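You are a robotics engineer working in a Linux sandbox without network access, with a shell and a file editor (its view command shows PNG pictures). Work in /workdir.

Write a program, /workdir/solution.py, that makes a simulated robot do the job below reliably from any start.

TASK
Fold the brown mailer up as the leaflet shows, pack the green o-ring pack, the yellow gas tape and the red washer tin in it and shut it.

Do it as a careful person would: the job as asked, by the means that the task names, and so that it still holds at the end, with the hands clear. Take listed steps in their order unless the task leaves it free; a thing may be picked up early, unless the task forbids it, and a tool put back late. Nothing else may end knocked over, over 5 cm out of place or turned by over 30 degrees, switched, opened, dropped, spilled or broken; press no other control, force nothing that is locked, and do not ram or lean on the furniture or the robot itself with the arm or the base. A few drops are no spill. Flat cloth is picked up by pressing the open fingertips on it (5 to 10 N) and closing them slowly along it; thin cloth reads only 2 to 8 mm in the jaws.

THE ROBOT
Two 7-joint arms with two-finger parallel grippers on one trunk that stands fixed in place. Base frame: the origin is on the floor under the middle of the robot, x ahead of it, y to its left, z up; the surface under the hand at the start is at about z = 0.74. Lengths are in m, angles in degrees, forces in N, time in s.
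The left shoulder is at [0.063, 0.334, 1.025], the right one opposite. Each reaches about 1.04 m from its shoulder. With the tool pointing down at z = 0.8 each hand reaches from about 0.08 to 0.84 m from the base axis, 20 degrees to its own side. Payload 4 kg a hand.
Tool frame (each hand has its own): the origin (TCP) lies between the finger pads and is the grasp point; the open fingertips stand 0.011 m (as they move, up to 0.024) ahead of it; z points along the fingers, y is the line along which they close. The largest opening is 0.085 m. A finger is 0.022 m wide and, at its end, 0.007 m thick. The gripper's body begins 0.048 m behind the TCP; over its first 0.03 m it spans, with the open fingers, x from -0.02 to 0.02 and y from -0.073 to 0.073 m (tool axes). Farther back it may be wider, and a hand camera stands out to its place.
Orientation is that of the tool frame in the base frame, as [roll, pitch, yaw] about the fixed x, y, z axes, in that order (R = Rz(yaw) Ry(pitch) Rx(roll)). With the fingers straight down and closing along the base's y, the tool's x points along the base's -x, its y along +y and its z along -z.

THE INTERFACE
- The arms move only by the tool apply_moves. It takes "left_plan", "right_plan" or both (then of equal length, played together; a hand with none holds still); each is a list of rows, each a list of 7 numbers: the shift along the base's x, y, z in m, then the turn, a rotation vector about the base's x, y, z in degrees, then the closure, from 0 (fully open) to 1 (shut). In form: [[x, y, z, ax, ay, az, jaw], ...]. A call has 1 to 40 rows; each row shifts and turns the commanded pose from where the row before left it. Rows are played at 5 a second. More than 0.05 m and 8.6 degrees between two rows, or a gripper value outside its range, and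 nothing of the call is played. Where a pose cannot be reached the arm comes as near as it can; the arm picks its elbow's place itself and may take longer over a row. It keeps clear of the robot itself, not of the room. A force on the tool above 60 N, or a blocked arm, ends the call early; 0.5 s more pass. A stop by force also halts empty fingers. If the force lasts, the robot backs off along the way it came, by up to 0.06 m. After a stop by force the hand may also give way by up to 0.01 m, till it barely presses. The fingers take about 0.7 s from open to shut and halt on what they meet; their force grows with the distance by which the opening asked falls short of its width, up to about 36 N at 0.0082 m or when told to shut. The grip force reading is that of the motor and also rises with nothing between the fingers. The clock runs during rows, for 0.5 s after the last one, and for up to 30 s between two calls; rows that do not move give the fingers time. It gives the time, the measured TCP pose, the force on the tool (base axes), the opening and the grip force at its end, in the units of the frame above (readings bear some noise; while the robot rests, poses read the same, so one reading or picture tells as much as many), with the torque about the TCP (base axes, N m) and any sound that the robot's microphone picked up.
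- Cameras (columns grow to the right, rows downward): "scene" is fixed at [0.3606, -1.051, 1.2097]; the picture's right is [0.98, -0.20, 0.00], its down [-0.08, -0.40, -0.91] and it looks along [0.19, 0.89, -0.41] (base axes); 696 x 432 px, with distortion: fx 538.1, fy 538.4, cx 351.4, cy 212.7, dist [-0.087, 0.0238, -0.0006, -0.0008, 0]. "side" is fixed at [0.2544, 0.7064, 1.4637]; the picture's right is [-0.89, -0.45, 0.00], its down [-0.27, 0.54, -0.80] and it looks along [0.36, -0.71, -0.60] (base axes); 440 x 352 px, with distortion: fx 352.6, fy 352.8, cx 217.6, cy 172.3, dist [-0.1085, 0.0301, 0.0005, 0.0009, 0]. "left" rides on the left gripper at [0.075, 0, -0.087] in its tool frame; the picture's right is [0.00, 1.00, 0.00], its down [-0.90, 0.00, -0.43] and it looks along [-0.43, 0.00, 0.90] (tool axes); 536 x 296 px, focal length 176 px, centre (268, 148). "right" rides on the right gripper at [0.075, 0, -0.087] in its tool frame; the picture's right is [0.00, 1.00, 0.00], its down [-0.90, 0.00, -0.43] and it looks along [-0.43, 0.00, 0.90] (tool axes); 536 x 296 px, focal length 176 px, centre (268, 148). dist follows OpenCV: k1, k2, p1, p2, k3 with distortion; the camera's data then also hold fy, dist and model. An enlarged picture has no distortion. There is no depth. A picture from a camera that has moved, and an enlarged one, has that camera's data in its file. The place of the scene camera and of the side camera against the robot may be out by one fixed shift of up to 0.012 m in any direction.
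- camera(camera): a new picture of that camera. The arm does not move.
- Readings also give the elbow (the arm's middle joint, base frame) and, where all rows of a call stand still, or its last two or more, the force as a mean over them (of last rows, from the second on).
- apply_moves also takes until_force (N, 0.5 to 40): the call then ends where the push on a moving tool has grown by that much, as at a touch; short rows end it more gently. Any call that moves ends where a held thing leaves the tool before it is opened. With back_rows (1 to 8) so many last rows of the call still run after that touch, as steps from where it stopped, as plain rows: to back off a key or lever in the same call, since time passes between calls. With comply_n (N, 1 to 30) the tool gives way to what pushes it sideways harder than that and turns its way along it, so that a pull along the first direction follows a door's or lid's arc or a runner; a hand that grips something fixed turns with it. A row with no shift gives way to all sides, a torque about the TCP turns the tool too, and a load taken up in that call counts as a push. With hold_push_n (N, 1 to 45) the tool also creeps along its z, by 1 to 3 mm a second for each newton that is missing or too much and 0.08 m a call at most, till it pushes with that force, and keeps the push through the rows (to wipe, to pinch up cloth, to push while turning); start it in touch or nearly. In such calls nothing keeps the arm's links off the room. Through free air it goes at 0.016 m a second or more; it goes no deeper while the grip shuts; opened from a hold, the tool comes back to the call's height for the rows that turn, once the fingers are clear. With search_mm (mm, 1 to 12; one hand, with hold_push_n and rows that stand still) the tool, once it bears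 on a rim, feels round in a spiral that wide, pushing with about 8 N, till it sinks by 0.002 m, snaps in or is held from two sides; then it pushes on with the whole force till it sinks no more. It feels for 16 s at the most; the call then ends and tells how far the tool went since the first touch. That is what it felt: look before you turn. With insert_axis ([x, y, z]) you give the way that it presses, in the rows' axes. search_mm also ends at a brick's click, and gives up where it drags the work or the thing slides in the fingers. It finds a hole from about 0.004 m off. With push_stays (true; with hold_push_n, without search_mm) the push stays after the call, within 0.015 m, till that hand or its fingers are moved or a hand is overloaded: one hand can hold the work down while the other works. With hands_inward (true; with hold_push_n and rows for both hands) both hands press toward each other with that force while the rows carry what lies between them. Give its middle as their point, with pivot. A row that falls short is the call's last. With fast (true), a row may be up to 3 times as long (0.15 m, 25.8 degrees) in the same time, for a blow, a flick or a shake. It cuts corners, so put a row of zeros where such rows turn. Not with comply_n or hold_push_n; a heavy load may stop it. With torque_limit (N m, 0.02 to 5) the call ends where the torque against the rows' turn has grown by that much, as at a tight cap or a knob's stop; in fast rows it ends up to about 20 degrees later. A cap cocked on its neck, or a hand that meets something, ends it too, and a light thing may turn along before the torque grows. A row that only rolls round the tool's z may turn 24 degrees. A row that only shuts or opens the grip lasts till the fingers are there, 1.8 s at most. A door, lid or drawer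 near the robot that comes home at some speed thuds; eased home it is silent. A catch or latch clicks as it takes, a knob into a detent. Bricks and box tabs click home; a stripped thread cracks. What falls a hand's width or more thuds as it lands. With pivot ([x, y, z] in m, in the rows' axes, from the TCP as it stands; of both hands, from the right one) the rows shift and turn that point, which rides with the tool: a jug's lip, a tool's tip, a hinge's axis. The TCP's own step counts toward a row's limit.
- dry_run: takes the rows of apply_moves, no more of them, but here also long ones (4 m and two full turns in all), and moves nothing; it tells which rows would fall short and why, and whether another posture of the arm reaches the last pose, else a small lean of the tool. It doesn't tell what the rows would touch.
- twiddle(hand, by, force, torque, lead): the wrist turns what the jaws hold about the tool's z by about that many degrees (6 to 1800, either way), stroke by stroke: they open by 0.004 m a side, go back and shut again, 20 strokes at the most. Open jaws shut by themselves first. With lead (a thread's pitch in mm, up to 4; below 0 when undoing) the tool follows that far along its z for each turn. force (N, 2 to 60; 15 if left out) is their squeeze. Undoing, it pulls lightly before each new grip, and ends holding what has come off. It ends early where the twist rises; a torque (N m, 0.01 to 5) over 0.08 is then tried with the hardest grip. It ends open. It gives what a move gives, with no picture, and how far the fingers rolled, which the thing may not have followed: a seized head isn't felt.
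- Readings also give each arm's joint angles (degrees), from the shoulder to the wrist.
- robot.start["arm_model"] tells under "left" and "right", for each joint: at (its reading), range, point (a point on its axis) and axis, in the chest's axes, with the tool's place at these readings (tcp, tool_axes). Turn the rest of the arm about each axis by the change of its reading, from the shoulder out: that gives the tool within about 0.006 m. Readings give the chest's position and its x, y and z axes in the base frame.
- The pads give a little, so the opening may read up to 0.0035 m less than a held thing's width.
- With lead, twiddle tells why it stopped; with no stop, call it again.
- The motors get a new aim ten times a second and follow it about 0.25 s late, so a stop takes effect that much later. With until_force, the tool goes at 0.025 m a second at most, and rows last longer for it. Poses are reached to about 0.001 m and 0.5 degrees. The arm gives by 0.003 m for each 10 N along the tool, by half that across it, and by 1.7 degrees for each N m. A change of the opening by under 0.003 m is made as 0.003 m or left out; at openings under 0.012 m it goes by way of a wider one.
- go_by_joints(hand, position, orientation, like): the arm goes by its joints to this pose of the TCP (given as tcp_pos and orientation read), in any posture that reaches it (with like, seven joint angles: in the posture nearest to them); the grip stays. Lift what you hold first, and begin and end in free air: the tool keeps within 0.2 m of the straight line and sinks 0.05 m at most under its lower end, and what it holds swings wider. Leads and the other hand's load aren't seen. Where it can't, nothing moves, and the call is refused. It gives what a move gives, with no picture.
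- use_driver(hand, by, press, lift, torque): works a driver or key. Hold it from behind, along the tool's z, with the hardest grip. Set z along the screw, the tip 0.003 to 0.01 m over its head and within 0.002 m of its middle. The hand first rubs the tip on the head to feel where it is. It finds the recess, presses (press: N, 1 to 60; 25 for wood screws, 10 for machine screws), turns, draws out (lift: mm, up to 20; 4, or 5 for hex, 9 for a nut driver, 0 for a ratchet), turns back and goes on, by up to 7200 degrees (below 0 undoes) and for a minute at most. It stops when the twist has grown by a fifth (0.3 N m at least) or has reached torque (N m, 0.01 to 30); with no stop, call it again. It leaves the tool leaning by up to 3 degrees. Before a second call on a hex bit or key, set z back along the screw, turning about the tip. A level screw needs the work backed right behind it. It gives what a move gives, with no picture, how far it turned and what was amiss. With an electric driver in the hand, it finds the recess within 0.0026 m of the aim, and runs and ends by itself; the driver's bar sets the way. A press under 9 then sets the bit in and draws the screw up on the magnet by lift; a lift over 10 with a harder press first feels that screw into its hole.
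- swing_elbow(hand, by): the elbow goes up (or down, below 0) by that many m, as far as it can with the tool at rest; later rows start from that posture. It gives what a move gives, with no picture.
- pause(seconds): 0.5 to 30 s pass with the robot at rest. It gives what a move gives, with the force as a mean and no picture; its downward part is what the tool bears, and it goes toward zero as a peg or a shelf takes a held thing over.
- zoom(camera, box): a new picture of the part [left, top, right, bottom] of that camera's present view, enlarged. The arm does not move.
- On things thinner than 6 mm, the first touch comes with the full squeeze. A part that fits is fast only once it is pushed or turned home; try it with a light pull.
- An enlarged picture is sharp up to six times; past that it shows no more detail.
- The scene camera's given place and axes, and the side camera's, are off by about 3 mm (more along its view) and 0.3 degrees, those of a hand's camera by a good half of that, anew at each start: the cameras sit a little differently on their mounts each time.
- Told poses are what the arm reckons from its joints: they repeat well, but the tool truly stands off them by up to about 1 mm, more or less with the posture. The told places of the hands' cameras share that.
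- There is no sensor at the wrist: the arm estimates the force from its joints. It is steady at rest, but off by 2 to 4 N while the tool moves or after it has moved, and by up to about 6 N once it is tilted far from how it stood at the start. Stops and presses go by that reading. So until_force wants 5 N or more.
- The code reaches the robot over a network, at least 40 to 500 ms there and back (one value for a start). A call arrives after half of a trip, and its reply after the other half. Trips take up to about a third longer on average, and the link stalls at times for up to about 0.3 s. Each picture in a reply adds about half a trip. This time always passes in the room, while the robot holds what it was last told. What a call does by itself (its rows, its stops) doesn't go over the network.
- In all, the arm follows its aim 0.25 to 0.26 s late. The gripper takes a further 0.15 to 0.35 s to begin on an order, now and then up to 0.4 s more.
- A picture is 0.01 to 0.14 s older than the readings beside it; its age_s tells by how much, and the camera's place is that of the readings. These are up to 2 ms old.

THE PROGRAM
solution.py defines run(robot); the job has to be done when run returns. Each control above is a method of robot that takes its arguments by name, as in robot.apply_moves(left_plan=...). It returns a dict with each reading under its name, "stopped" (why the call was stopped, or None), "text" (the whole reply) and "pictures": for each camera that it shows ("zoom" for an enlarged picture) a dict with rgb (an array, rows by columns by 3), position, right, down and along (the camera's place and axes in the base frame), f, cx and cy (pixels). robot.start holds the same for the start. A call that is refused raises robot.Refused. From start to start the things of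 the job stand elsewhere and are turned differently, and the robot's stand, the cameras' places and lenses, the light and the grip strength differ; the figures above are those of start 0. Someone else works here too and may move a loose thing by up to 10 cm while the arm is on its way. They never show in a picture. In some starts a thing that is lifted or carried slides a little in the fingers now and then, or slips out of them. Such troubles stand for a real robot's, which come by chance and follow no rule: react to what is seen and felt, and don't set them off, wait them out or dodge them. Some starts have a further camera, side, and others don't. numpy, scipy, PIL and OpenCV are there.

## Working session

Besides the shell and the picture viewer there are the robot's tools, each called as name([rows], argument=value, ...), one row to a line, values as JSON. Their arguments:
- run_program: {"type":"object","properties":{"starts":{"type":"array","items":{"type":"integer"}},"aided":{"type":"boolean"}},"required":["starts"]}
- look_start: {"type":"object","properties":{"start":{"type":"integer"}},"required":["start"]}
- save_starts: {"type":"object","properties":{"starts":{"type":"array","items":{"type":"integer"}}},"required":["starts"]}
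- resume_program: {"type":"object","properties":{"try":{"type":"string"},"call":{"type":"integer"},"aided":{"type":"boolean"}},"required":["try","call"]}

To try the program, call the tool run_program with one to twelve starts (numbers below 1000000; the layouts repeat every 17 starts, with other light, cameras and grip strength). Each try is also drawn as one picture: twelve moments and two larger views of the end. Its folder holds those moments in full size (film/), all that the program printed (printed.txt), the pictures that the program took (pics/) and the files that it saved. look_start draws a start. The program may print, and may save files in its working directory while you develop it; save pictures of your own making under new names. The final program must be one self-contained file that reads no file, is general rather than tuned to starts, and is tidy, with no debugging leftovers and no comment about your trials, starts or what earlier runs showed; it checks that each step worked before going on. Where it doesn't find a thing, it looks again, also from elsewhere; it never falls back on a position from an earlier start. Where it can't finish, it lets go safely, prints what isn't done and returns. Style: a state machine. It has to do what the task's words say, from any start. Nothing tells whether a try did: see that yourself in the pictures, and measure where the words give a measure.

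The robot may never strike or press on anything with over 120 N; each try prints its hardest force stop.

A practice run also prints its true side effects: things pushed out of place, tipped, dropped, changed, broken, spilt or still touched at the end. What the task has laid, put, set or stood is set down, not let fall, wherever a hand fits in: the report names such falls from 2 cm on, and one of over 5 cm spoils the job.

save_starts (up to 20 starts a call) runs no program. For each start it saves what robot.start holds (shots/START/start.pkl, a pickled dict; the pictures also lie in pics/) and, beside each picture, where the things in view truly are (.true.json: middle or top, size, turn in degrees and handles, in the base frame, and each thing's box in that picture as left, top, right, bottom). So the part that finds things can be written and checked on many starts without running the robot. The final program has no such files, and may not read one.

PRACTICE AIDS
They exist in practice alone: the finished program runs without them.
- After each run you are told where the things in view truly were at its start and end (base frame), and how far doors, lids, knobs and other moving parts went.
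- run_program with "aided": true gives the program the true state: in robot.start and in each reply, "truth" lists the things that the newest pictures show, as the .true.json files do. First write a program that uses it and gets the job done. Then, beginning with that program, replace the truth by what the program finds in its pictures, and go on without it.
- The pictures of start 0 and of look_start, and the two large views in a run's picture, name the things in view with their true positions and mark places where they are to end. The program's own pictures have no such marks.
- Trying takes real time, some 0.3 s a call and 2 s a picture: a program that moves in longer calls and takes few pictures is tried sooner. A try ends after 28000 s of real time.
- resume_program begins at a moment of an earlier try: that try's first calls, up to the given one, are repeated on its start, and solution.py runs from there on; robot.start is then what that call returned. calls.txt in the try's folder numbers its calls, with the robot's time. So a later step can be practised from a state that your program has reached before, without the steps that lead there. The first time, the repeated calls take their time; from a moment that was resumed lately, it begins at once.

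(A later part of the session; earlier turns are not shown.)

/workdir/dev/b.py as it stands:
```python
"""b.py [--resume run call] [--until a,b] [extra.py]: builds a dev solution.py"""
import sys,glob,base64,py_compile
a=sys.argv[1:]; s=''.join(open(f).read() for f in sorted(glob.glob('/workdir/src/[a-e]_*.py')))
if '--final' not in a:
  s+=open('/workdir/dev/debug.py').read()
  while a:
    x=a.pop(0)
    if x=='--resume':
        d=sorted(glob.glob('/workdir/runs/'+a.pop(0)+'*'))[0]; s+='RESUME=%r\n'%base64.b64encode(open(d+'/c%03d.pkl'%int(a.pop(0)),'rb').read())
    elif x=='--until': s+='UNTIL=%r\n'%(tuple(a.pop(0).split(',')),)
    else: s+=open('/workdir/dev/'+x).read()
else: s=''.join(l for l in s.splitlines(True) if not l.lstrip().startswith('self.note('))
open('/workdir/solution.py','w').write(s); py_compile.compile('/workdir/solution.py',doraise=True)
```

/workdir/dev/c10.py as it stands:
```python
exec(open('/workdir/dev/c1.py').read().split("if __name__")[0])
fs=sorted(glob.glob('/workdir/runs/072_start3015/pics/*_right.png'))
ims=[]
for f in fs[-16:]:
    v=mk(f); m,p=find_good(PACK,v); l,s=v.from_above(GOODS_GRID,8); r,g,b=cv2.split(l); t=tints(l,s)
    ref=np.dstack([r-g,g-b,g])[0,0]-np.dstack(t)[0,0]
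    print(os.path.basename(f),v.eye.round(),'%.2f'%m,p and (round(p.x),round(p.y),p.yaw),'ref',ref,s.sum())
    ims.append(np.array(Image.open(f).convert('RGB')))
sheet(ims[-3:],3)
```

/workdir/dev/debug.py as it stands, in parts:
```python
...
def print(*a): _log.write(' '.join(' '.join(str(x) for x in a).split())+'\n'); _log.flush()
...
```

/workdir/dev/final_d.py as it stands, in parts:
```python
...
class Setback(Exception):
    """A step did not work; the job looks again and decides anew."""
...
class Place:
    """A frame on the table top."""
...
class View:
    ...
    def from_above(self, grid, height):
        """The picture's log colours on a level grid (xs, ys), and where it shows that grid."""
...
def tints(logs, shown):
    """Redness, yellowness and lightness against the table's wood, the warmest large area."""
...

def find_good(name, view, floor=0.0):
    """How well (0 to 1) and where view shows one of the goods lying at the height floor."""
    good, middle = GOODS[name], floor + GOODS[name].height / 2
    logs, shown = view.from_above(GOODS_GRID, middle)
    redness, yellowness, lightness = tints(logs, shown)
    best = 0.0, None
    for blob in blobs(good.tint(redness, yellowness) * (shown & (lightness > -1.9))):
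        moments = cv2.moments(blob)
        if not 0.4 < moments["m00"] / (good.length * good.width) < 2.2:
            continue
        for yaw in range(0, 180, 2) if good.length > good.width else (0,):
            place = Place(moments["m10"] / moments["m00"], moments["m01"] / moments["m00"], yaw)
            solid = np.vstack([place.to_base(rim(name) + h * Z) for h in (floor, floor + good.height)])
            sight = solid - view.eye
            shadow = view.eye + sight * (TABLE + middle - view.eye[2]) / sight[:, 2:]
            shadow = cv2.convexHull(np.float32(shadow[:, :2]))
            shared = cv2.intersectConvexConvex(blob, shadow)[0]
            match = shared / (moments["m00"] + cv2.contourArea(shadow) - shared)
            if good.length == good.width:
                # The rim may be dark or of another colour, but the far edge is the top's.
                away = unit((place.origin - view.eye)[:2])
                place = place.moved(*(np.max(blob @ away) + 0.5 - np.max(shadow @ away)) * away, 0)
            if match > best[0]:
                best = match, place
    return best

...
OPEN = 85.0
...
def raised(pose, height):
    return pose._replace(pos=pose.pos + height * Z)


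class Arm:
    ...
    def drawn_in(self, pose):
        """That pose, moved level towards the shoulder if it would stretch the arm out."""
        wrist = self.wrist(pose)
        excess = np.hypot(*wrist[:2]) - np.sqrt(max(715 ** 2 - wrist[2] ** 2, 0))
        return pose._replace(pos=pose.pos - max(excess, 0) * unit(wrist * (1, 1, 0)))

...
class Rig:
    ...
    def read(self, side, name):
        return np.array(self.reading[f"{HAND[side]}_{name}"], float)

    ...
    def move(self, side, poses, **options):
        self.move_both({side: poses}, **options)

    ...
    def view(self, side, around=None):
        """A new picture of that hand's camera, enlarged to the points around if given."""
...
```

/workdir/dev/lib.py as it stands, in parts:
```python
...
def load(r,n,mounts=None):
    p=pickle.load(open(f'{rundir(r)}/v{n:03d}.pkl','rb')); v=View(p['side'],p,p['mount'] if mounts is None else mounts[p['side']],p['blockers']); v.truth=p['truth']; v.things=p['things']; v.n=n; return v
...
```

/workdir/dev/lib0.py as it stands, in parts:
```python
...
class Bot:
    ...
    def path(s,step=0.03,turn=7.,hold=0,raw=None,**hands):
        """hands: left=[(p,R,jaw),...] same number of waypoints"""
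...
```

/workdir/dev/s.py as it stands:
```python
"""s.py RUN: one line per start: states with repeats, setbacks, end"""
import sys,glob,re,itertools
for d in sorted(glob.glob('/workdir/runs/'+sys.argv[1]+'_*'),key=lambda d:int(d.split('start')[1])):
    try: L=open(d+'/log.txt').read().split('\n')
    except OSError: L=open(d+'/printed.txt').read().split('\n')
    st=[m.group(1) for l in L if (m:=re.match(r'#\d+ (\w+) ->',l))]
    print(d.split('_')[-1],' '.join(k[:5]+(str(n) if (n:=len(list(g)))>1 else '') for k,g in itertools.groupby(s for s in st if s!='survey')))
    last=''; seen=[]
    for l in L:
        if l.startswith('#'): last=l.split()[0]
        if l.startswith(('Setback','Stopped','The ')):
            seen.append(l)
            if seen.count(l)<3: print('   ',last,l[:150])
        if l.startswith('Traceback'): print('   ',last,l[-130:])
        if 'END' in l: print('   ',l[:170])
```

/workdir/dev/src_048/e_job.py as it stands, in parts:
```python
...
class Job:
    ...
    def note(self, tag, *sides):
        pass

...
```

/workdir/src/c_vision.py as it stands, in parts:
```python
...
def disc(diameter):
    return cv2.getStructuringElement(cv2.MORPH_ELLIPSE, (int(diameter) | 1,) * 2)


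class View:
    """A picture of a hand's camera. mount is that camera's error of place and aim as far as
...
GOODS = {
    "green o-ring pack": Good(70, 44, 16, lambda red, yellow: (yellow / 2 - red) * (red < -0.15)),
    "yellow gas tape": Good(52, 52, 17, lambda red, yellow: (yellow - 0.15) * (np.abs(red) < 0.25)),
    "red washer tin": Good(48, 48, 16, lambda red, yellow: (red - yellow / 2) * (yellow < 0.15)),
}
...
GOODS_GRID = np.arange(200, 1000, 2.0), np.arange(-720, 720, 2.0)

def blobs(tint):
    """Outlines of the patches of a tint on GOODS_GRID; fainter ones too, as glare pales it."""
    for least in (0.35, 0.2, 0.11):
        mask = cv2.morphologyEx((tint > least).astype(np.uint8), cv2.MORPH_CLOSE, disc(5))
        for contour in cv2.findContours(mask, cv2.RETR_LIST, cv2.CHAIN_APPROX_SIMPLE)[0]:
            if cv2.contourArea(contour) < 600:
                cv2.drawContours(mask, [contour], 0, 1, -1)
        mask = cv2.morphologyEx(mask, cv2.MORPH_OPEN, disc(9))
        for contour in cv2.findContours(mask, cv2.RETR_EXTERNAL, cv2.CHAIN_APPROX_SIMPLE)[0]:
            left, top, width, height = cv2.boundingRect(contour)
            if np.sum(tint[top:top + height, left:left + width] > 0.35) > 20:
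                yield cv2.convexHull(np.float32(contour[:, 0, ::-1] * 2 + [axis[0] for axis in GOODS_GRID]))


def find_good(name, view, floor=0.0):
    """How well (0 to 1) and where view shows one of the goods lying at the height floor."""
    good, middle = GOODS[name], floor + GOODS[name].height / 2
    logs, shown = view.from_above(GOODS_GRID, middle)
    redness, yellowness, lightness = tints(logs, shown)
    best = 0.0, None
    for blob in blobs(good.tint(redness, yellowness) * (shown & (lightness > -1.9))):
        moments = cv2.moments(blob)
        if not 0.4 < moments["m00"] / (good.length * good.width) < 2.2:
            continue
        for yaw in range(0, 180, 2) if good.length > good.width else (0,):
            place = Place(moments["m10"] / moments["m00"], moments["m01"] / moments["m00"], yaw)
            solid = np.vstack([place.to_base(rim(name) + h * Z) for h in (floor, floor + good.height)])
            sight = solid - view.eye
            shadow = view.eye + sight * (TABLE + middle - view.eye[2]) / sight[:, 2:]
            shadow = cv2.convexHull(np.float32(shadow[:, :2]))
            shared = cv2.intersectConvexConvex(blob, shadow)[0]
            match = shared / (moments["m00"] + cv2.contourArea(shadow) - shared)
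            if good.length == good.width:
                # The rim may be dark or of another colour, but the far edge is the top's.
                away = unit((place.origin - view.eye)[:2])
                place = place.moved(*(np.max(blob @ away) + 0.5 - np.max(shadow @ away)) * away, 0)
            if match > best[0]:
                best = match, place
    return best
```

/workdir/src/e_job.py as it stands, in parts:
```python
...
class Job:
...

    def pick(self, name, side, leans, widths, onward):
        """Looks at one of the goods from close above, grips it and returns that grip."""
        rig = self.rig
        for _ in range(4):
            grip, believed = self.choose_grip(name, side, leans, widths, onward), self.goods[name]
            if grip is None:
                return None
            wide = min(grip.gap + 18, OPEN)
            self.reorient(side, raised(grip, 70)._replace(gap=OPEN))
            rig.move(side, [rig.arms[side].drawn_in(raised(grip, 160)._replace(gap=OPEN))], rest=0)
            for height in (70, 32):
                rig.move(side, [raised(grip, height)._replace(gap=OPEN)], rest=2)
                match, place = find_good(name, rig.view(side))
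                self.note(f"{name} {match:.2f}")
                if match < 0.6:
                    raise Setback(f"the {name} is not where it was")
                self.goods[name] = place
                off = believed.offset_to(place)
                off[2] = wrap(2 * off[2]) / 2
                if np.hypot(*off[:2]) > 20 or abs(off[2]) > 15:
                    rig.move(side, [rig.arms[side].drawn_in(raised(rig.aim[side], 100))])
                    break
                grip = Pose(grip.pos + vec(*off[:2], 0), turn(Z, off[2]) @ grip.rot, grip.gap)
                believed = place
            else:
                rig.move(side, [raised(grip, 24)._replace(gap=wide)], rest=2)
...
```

View /tmp/v.png

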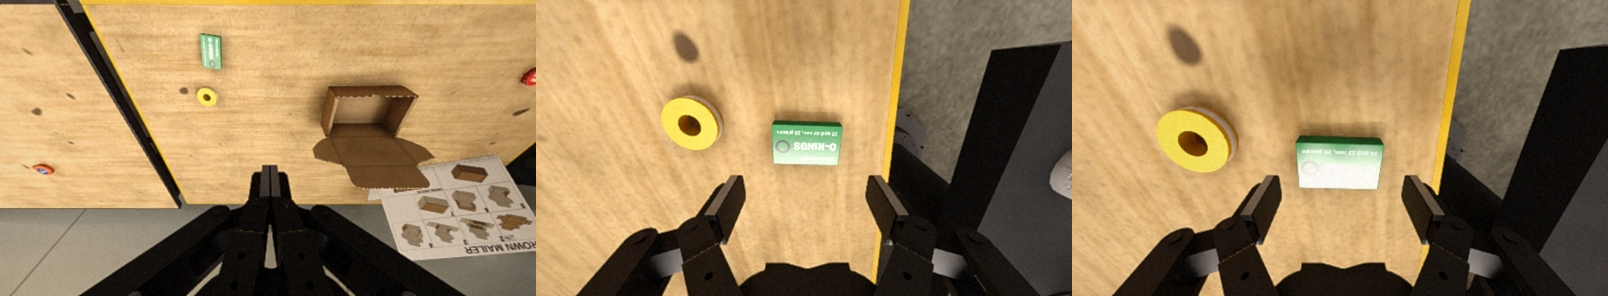

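```bash
cd /workdir; cp -r src dev/src_072; python3 - <<'E'
p='src/c_vision.py'; s=open(p).read()
old=s[s.index('def blobs(tint):'):s.index('        for contour in cv2.findContours(mask, cv2.RETR_LIST')]
new='''def blobs(tint, white):
    """Outlines of the patches of a tint on GOODS_GRID; also with what glare has paled or whitened."""
    for mask in (tint > 0.35, tint > 0.2, tint > 0.11, (tint > 0.11) | white):
        mask = cv2.morphologyEx(mask.astype(np.uint8), cv2.MORPH_CLOSE, disc(5))
'''
s=s.replace(old,new)
old='''    best = 0.0, None
    for blob in blobs(good.tint(redness, yellowness) * (shown & (lightness > -1.9))):'''
new='''    white = shown & (lightness > -0.05) & (redness + yellowness < -0.3)
    best = 0.0, None
    for blob in blobs(good.tint(redness, yellowness) * (shown & (lightness > -1.9)), white):'''
assert old in s; open(p,'w').write(s.replace(old,new))

p='src/e_job.py'; s=open(p).read()
old='''                rig.move(side, [raised(grip, height)._replace(gap=OPEN)], rest=2)
                match, place = find_good(name, rig.view(side))
                self.note(f"{name} {match:.2f}")
                if match < 0.6:
                    raise Setback(f"the {name} is not where it was")
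                self.goods[name] = place
'''
new='''                self.goods[name] = place = self.sight(name, side, raised(grip, height)._replace(gap=OPEN))
'''
assert old in s; s=s.replace(old,new)
s=s.replace('''    def pick(self, name, side, leans, widths, onward):''','''    def sight(self, name, side, pose):
        """Where one of the goods lies, as seen from pose or else, past any glare, from higher up."""
        rig = self.rig
        for viewpoint in [pose] + [rig.arms[side].drawn_in(raised(pose, rise)) for rise in (40, 90)]:
            rig.move(side, [viewpoint], rest=2)
            match, place = find_good(name, rig.view(side))
            self.note(f"{name} {match:.2f}")
            if match > 0.6:
                return place
        raise Setback(f"the {name} is not where it was")

    def pick(self, name, side, leans, widths, onward):''')
open(p,'w').write(s)
E
python3 dev/c10.py | cut -c1-75
cat > dev/c11.py <<'E'
"""find_good with and without the white mask against the truth"""
exec(open('/workdir/dev/c1.py').read().split("if __name__")[0])
from multiprocessing import Pool
_b=blobs
def one(f):
    global blobs
    cv2.setNumThreads(1); p=pickle.load(open(f,'rb'))
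    if p['f']>180 or p['n']<3: return []
    out=[]; v=View(p['side'],p,p['mount'],p['blockers'])
    for name in GOODS:
        t=p['truth'].get(name) or p['things'].get(name)
        if not t: continue
        c=np.array(t['centre'])*1000; floor=0 if c[2]<749.5 else c[2]-748; row=[]
        for b in (lambda t,w:_b(t,w&False),_b):
            blobs=b; m,q=find_good(name,v,floor)
            row.append((m,np.hypot(q.x-c[0],q.y-c[1]) if q else 999))
        out.append((f[14:],name,name in p['truth'],v.eye[2],np.array(row)))
    return out
if __name__=='__main__':
    with Pool(2) as P: R=sum(P.map(one,sorted(glob.glob('/workdir/runs/06[01]_*/v*.pkl')+glob.glob('/workdir/runs/070_*/v*.pkl')),8),[])
    pickle.dump(R,open('/tmp/c11.pkl','wb'))
    for name in GOODS:
        A=np.array([r[4] for r in R if r[1]==name]); ok=(A[:,:,0]>.6)&(A[:,:,1]<15); both=ok.all(1); ch=both&(A[:,0,0]!=A[:,1,0])
        print(name,len(A),'found',ok.sum(0),'false',((A[:,:,0]>.6)&~ok).sum(0),'err',A[both,:,1].mean(0),'changed',ch.sum(),A[ch,:,1].mean(0),A[ch,:,1].max(0,initial=0))
    for r in R:
        if r[4][1,0]>.5 and r[4][1,0]!=r[4][0,0] and (r[4][1,1]>r[4][0,1]+3 or r[4][1,1]>15): print(r[0],r[1][:3],r[2],round(r[3]),r[4].ravel())
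E
time python3 dev/c11.py 2>&1 | head -30
```

```text
126_right.png [ 300. -261. 1209.] 0.95 (397, -394, 172.0) ref [0.2  0.36 5.
439_right.png [ 300. -261. 1209.] 0.95 (398, -395, 172.0) ref [0.2  0.37 5.
446_right.png [ 385. -470.  916.] 0.92 (394, -393, 174.0) ref [0.2  0.36 5.
448_right.png [ 384. -471.  878.] 0.89 (394, -394, 172.0) ref [0.2  0.36 5.
472_right.png [ 300. -261. 1209.] 0.94 (398, -395, 172.0) ref [0.2  0.37 5.
480_right.png [ 389. -470.  916.] 0.91 (394, -394, 174.0) ref [0.2  0.36 5.
482_right.png [ 385. -471.  879.] 0.89 (394, -394, 172.0) ref [0.2  0.36 5.
492_right.png [ 301. -261. 1210.] 0.94 (398, -395, 172.0) ref [0.2  0.37 5.
499_right.png [ 389. -470.  916.] 0.91 (393, -394, 174.0) ref [0.2  0.36 5.
501_right.png [ 370. -473.  878.] 0.88 (395, -394, 172.0) ref [0.2  0.36 5.
512_right.png [ 301. -262. 1209.] 0.95 (397, -394, 172.0) ref [0.2  0.37 5.
519_right.png [ 386. -469.  916.] 0.91 (394, -393, 174.0) ref [0.2  0.36 5.
521_right.png [ 385. -471.  878.] 0.89 (394, -394, 172.0) ref [0.2  0.36 5.
531_right.png [ 300. -261. 1210.] 0.95 (398, -395, 172.0) ref [0.2  0.37 5.
539_right.png [ 389. -469.  916.] 0.90 (394, -394, 174.0) ref [0.2  0.35 5.
541_right.png [ 386. -471.  878.] 0.89 (394, -394, 172.0) ref [0.2  0.36 5.
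/workdir/dev/c11.py:24: RuntimeWarning: Mean of empty slice.
  print(name,len(A),'found',ok.sum(0),'false',((A[:,:,0]>.6)&~ok).sum(0),'err',A[both,:,1].mean(0),'changed',ch.sum(),A[ch,:,1].mean(0),A[ch,:,1].max(0,initial=0))
numpy/_core/_methods.py:136: RuntimeWarning: invalid value encountered in divide
  ret = um.true_divide(
green o-ring pack 749 found [540 540] false [0 0] err [4.17 4.15] changed 8 [6.76 5.87] [9.97 8.64]
yellow gas tape 749 found [530 532] false [5 9] err [3.42 3.42] changed 45 [3.17 3.18] [8.48 8.48]
red washer tin 749 found [556 556] false [0 0] err [3.38 3.38] changed 0 [nan nan] [0. 0.]
060_start17/v398.pkl yel True 854 [  0.   999.     0.55 596.17]
061_start249/v431.pkl yel True 1210 [  0.38 919.81   0.64 180.07]
061_start249/v455.pkl yel True 1211 [  0.39 922.01   0.66 178.48]
061_start249/v495.pkl yel True 1210 [  0.42 896.81   0.58 178.88]
061_start305/v038.pkl yel True 884 [   0.    999.      0.59 1023.41]
061_start35/v063.pkl yel True 884 [   0.    999.      0.53 1095.77]
070_start2101/v035.pkl yel True 922 [  0.   999.     0.6  472.19]
070_start2101/v037.pkl yel True 885 [  0.   999.     0.7  525.83]
070_start2110/v417.pkl yel True 854 [  0.   999.     0.58 663.7 ]
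070_start2112/v011.pkl yel True 923 [   0.    999.      0.56 1013.78]
070_start2112/v506.pkl yel True 854 [  0.   999.     0.75 646.3 ]
real	2m20.556s
user	3m5.942s
sys	0m44.397s
```

```bash
cd /workdir; python3 - <<'E'
p='src/c_vision.py'; s=open(p).read()
old=s[s.index('def find_good('):s.index('    best = 0.0, None\n    for blob')]
new='''def find_good(name, view, floor=0.0, near=None):
    """How well (0 to 1) and where view shows one of the goods lying at the height floor.
    If it is known to be near some place, it is sought only there, and white is taken for glare on it."""
    good, middle = GOODS[name], floor + GOODS[name].height / 2
    logs, shown = view.from_above(GOODS_GRID, middle)
    redness, yellowness, lightness = tints(logs, shown)
    white = False
    if near:
        shown &= np.hypot(GOODS_GRID[0][:, None] - near.x, GOODS_GRID[1] - near.y) < 170
        white = shown & (lightness > -0.05) & (redness + yellowness < -0.3)
'''
open(p,'w').write(s.replace(old,new))
p='src/e_job.py'; s=open(p).read()
old='''            match, place = find_good(name, rig.view(side))
'''
assert s.count(old)==1
open(p,'w').write(s.replace(old,'''            match, place = find_good(name, rig.view(side), near=self.goods[name])
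'''))
E
sed -i 's/m,p=find_good(PACK,v)/m,p=find_good(PACK,v,near=Place(398,-395,0))/' dev/c10.py; python3 dev/c10.py | cut -c1-60 | sed -n '3,4p;9,10p'
cat > dev/c12.py <<'E'
"""close looks before a grip: plain against near"""
exec(open('/workdir/dev/c1.py').read().split("if __name__")[0])
from multiprocessing import Pool
def one(d):
    cv2.setNumThreads(1); out=[]
    for n,name in re.findall(r'#(\d+) (green o-ring pack|yellow gas tape|red washer tin) \d',open(d+'/log.txt').read()):
        v=load(os.path.basename(d),int(n)); t=v.truth.get(name)
        if not t: continue
        c=np.array(t['centre'])*1000; row=[]
        for near in (None,Place(c[0]+3,c[1]-3,0),Place(c[0]+70,c[1]-70,0)):
            m,q=find_good(name,v,near=near); row.append((m,np.hypot(q.x-c[0],q.y-c[1]) if q else 999))
        out.append((name,np.array(row)))
    return out
if __name__=='__main__':
    with Pool(2) as P: R=sum(P.map(one,sorted(glob.glob('/workdir/runs/06[01]_*')+glob.glob('/workdir/runs/070_*')),1),[])
    for name in GOODS:
        A=np.array([r[1] for r in R if r[0]==name]); print(name,len(A),'min match',A[:,:,0].min(0),'err mean',A[:,:,1].mean(0),'max',A[:,:,1].max(0))
E
python3 dev/c12.py; python3 dev/b.py --final; cp solution.py dev/final_e.py; awk 'length>118' solution.py; diff dev/final_d.py dev/final_e.py | grep -c '^[<>]'
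```

```text
446_right.png [ 385. -470.  916.] 0.92 (394, -393, 174.0) re
448_right.png [ 384. -471.  878.] 0.89 (394, -394, 172.0) re
499_right.png [ 389. -470.  916.] 0.91 (393, -394, 174.0) re
501_right.png [ 370. -473.  878.] 0.88 (395, -394, 172.0) re
green o-ring pack 69 min match [0.85 0.85 0.85] err mean [2.53 2.53 2.53] max [5.33 5.33 5.33]
yellow gas tape 70 min match [0.73 0.73 0.73] err mean [2.2 2.2 2.2] max [5.33 5.33 5.33]
red washer tin 80 min match [0.87 0.87 0.87] err mean [1.93 1.93 1.93] max [5.07 5.07 5.07]
35
```

```bash
cd /workdir; cat > dev/x6.py <<'E'
_fg=find_good
def find_good(name,view,floor=0.0,near=None):
    return (0.0,None) if near and view.eye[2]<935 else _fg(name,view,floor,near)
E
python3 dev/b.py --until calibrate x6.py
```

```text
(no output)
```

run_program(starts=[3011], aided=true)

```text
start 3011: the program ran to its end; ended at 96 s after 52 calls; force stops 0; side effects: none; picture: runs/073_start3011/film.png
truly, at the start (base frame, m): brown mailer middle [0.605, -0.011, 0.741], turned -111.0 degrees; green o-ring pack middle [0.77, -0.272, 0.748], turned 40.0 degrees; brown mailer inside top [0.609, -0.012, 0.743], turned -111.0 degrees; yellow gas tape middle [0.552, -0.306, 0.748], turned 136.0 degrees; red washer tin middle [0.735, 0.322, 0.748], turned -119.0 degrees; brown mailer left front ear middle [0.563, 0.135, 0.741], turned to -0.0 degrees (shut 90.0, open 0.0); brown mailer front wall middle [0.518, 0.023, 0.741], turned to 0.0 degrees (shut 90.0, open 0.0); brown mailer left outer wall middle [0.653, 0.113, 0.741], turned to -0.0 degrees (shut 90.0, open 0.0); brown mailer left wall top middle [0.667, 0.148, 0.741], turned to 0.0 degrees (shut 90.0, open 0.0); brown mailer left inner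 wall middle [0.68, 0.183, 0.741], turned to 0.0 degrees (shut 90.0, open 0.0); brown mailer right inner wall middle [0.53, -0.205, 0.741], turned to 0.0 degrees (shut 90.0, open 0.0); brown mailer left back ear middle [0.735, 0.069, 0.741], turned to 0.0 degrees (shut 90.0, open 0.0); brown mailer right front ear middle [0.475, -0.091, 0.741], turned to -0.0 degrees (shut 90.0, open 0.0); brown mailer right wall top middle [0.544, -0.17, 0.741], turned to 0.0 degrees (shut 90.0, open 0.0); brown mailer back wall middle [0.693, -0.045, 0.741], turned to -0.0 degrees (shut 90.0, open 0.0); brown mailer right outer wall middle [0.557, -0.135, 0.741], turned to -0.0 degrees (shut 90.0, open 0.0)
truly, at the end (base frame, m): brown mailer middle [0.533, 0.001, 0.742], turned -92.0 degrees; green o-ring pack middle [0.77, -0.272, 0.748], turned 40.0 degrees; brown mailer inside top [0.537, 0.0, 0.743], turned -92.0 degrees; yellow gas tape middle [0.655, -0.341, 0.748], turned 136.0 degrees; red washer tin middle [0.735, 0.322, 0.748], turned -119.0 degrees; brown mailer right inner wall middle [0.527, -0.207, 0.742], turned to -0.0 degrees (shut 90.0, open 0.0); brown mailer left front ear middle [0.445, 0.125, 0.742], turned to 0.0 degrees (shut 90.0, open 0.0); brown mailer right front ear middle [0.437, -0.118, 0.742], turned to 0.0 degrees (shut 90.0, open 0.0); brown mailer left inner wall middle [0.54, 0.209, 0.742], turned to 0.0 degrees (shut 90.0, open 0.0); brown mailer right wall top middle [0.528, -0.17, 0.742], turned to 0.0 degrees (shut 90.0, open 0.0); brown mailer left wall top middle [0.539, 0.171, 0.742], turned to 0.0 degrees (shut 90.0, open 0.0); brown mailer right outer wall middle [0.529, -0.132, 0.742], turned to -0.0 degrees (shut 90.0, open 0.0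); brown mailer left outer wall middle [0.538, 0.134, 0.742], turned to -0.0 degrees (shut 90.0, open 0.0)
truly, parts that move: brown mailer left front ear turns from 90 (shut) to 0 (open) degrees: -0 at the start, -0 to -0 on the way, 0 at the end; brown mailer front wall turns from 90 (shut) to 0 (open) degrees: 0 at the start, 0 to 0 on the way, 0 at the end; brown mailer left outer wall turns from 90 (shut) to 0 (open) degrees: -0 at the start, -0 to -0 on the way, -0 at the end; brown mailer left wall top turns from 90 (shut) to 0 (open) degrees: 0 at the start, 0 to 0 on the way, 0 at the end; brown mailer left inner wall turns from 90 (shut) to 0 (open) degrees: 0 at the start, 0 to 0 on the way, 0 at the end; brown mailer right inner wall turns from 90 (shut) to 0 (open) degrees: 0 at the start, 0 to 0 on the way, -0 at the end; brown mailer left back ear turns from 90 (shut) to 0 (open) degrees: 0 at the start, 0 to 0 on the way, 0 at the end; brown mailer right front ear turns from 90 (shut) to 0 (open) degrees: -0 at the start, -0 to -0 on the way, 0 at the end
```

```bash
cd /workdir; grep -E "pack [01]|tape [01]|tin [01]|gripped|Setback|Trace|-> calib" runs/073_*/log.txt | cut -c1-70 | head -24; python3 dev/b.py
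```

```text
#11 yellow gas tape 0.00
#13 yellow gas tape 0.91
#15 yellow gas tape 0.00
#17 yellow gas tape 0.00
#19 yellow gas tape 0.93
#22 gripped R lag=[ 0.7 -0. 0.1] F=[ 1 0 -1] g=50.3
#52 make_room -> calibrate t=95 at=[ 4. 2. -2.] err=[0.7 1.5 0. ]
```

run_program(starts=[3015], aided=true)

```text
start 3015: the program ran to its end; ended at 1850 s after 604 calls; force stops 0; side effects: none; picture: runs/074_start3015/film.png
truly, at the start (base frame, m): brown mailer middle [0.557, -0.071, 0.741], turned 118.0 degrees; green o-ring pack middle [0.395, -0.395, 0.748], turned -8.0 degrees; brown mailer inside top [0.554, -0.073, 0.743], turned 118.0 degrees; yellow gas tape middle [0.502, -0.344, 0.748], turned 155.0 degrees; red washer tin middle [0.451, 0.218, 0.748], turned -101.0 degrees; brown mailer right wall top middle [0.476, 0.079, 0.741], turned to 0.0 degrees (shut 90.0, open 0.0); brown mailer right outer wall middle [0.494, 0.046, 0.741], turned to -0.0 degrees (shut 90.0, open 0.0); brown mailer right inner wall middle [0.459, 0.112, 0.741], turned to 0.0 degrees (shut 90.0, open 0.0); brown mailer right back ear middle [0.418, -0.008, 0.741], turned to 0.0 degrees (shut 90.0, open 0.0); brown mailer right front ear middle [0.581, 0.079, 0.741], turned to -0.0 degrees (shut 90.0, open 0.0); brown mailer right lid wing middle [0.34, -0.06, 0.741], turned to 0.0 degrees (shut 90.0, open 0.0); brown mailer back wall middle [0.475, -0.115, 0.741], turned to -0.0 degrees (shut 90.0, open 0.0); brown mailer left lid wing middle [0.447, -0.258, 0.741], turned to 0.0 degrees (shut 90.0, open 0.0); brown mailer front wall middle [0.639, -0.027, 0.741], turned to 0.0 degrees (shut 90.0, open 0.0); brown mailer left back ear middle [0.533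, -0.222, 0.741], turned to 0.0 degrees (shut 90.0, open 0.0); brown mailer lid middle [0.394, -0.159, 0.741], turned to -0.0 degrees (shut 90.0, open 0.0)
truly, at the end (base frame, m): brown mailer middle [0.565, 0.002, 0.741], turned -85.0 degrees; green o-ring pack middle [0.546, 0.003, 0.751], turned -84.0 degrees; brown mailer inside top [0.569, 0.003, 0.743], turned -85.0 degrees; yellow gas tape middle [0.599, -0.04, 0.751], turned 169.0 degrees; red washer tin middle [0.593, 0.03, 0.751], turned -95.0 degrees; brown mailer left wall top middle [0.557, 0.097, 0.81], turned to 90.7 degrees (shut 90.0, open 0.0); brown mailer right wall top middle [0.573, -0.092, 0.81], turned to 91.1 degrees (shut 90.0, open 0.0); brown mailer left front ear middle [0.524, 0.094, 0.775], turned to 89.5 degrees (shut 90.0, open 0.0); brown mailer right front ear middle [0.54, -0.095, 0.775], turned to 89.5 degrees (shut 90.0, open 0.0); brown mailer left outer wall middle [0.557, 0.101, 0.776], turned to 89.6 degrees (shut 90.0, open 0.0); brown mailer left inner wall middle [0.557, 0.094, 0.776], turned to 88.7 degrees (shut 90.0, open 0.0); brown mailer left lid wing middle [0.559, 0.083, 0.783], turned to 103.2 degrees (shut 90.0, open 0.0); brown mailer right outer wall middle [0.574, -0.096, 0.776], turned to 89.6 degrees (shut 90.0, open 0.0); brown mailer right inner wall middle [0.573, -0.089, 0.776], turned to 88.3 degrees (shut 90.0, open 0.0); brown mailer left back ear middle [0.589, 0.1, 0.774], turned to 89.5 degrees (shut 90.0, open 0.0); brown mailer right lid wing middle [0.573, -0.079, 0.783], turned to 100.5 degrees (shut 90.0, open 0.0)
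truly, parts that move: brown mailer right wall top turns from 90 (shut) to 0 (open) degrees: 0 at the start, 0 to 98 on the way, 91.1 at the end; brown mailer right outer wall turns from 90 (shut) to 0 (open) degrees: -0 at the start, -0 to 90.4 on the way, 89.6 at the end; brown mailer right inner wall turns from 90 (shut) to 0 (open) degrees: 0 at the start, 0 to 108.1 on the way, 88.3 at the end; brown mailer right back ear turns from 90 (shut) to 0 (open) degrees: 0 at the start, -58.8 to 164.3 on the way, 89.5 at the end; brown mailer right front ear turns from 90 (shut) to 0 (open) degrees: -0 at the start, -59.2 to 164.2 on the way, 89.5 at the end; brown mailer right lid wing turns from 90 (shut) to 0 (open) degrees: 0 at the start, 0 to 172 on the way, 100.5 at the end; brown mailer back wall turns from 90 (shut) to 0 (open) degrees: -0 at the start, -0 to 150.9 on the way, 91.1 at the end; brown mailer left lid wing turns from 90 (shut) to 0 (open) degrees: 0 at the start, 0 to 172 on the way, 103.2 at the end
```

```bash
cd /workdir; python3 dev/s.py 074; grep -E "pack [01]" runs/074_*/log.txt | cut -c1-50; python3 dev/b.py --final; cmp solution.py dev/final_e.py && echo final
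```

```text
start3015 make_9 calib lift_3 raise3 fold_3 strai2 roll_3 pack stow pack stow push_ stow pack stow slide stow pack creas2 gathe shut_
    #604 shut_lid -> END t=1849 at=[35. 2. 5.] err=[-0.3 -0.2 0.3] pv=-19 true:gre[ -2. -19. 11.] yel[45. 30. 11.] red[-25. 30. 11.]
#417 green o-ring pack 0.91
#419 green o-ring pack 0.88
final
```

```bash
cd /workdir
cmp solution.py dev/final_e.py && echo ok
```

```text
ok
```

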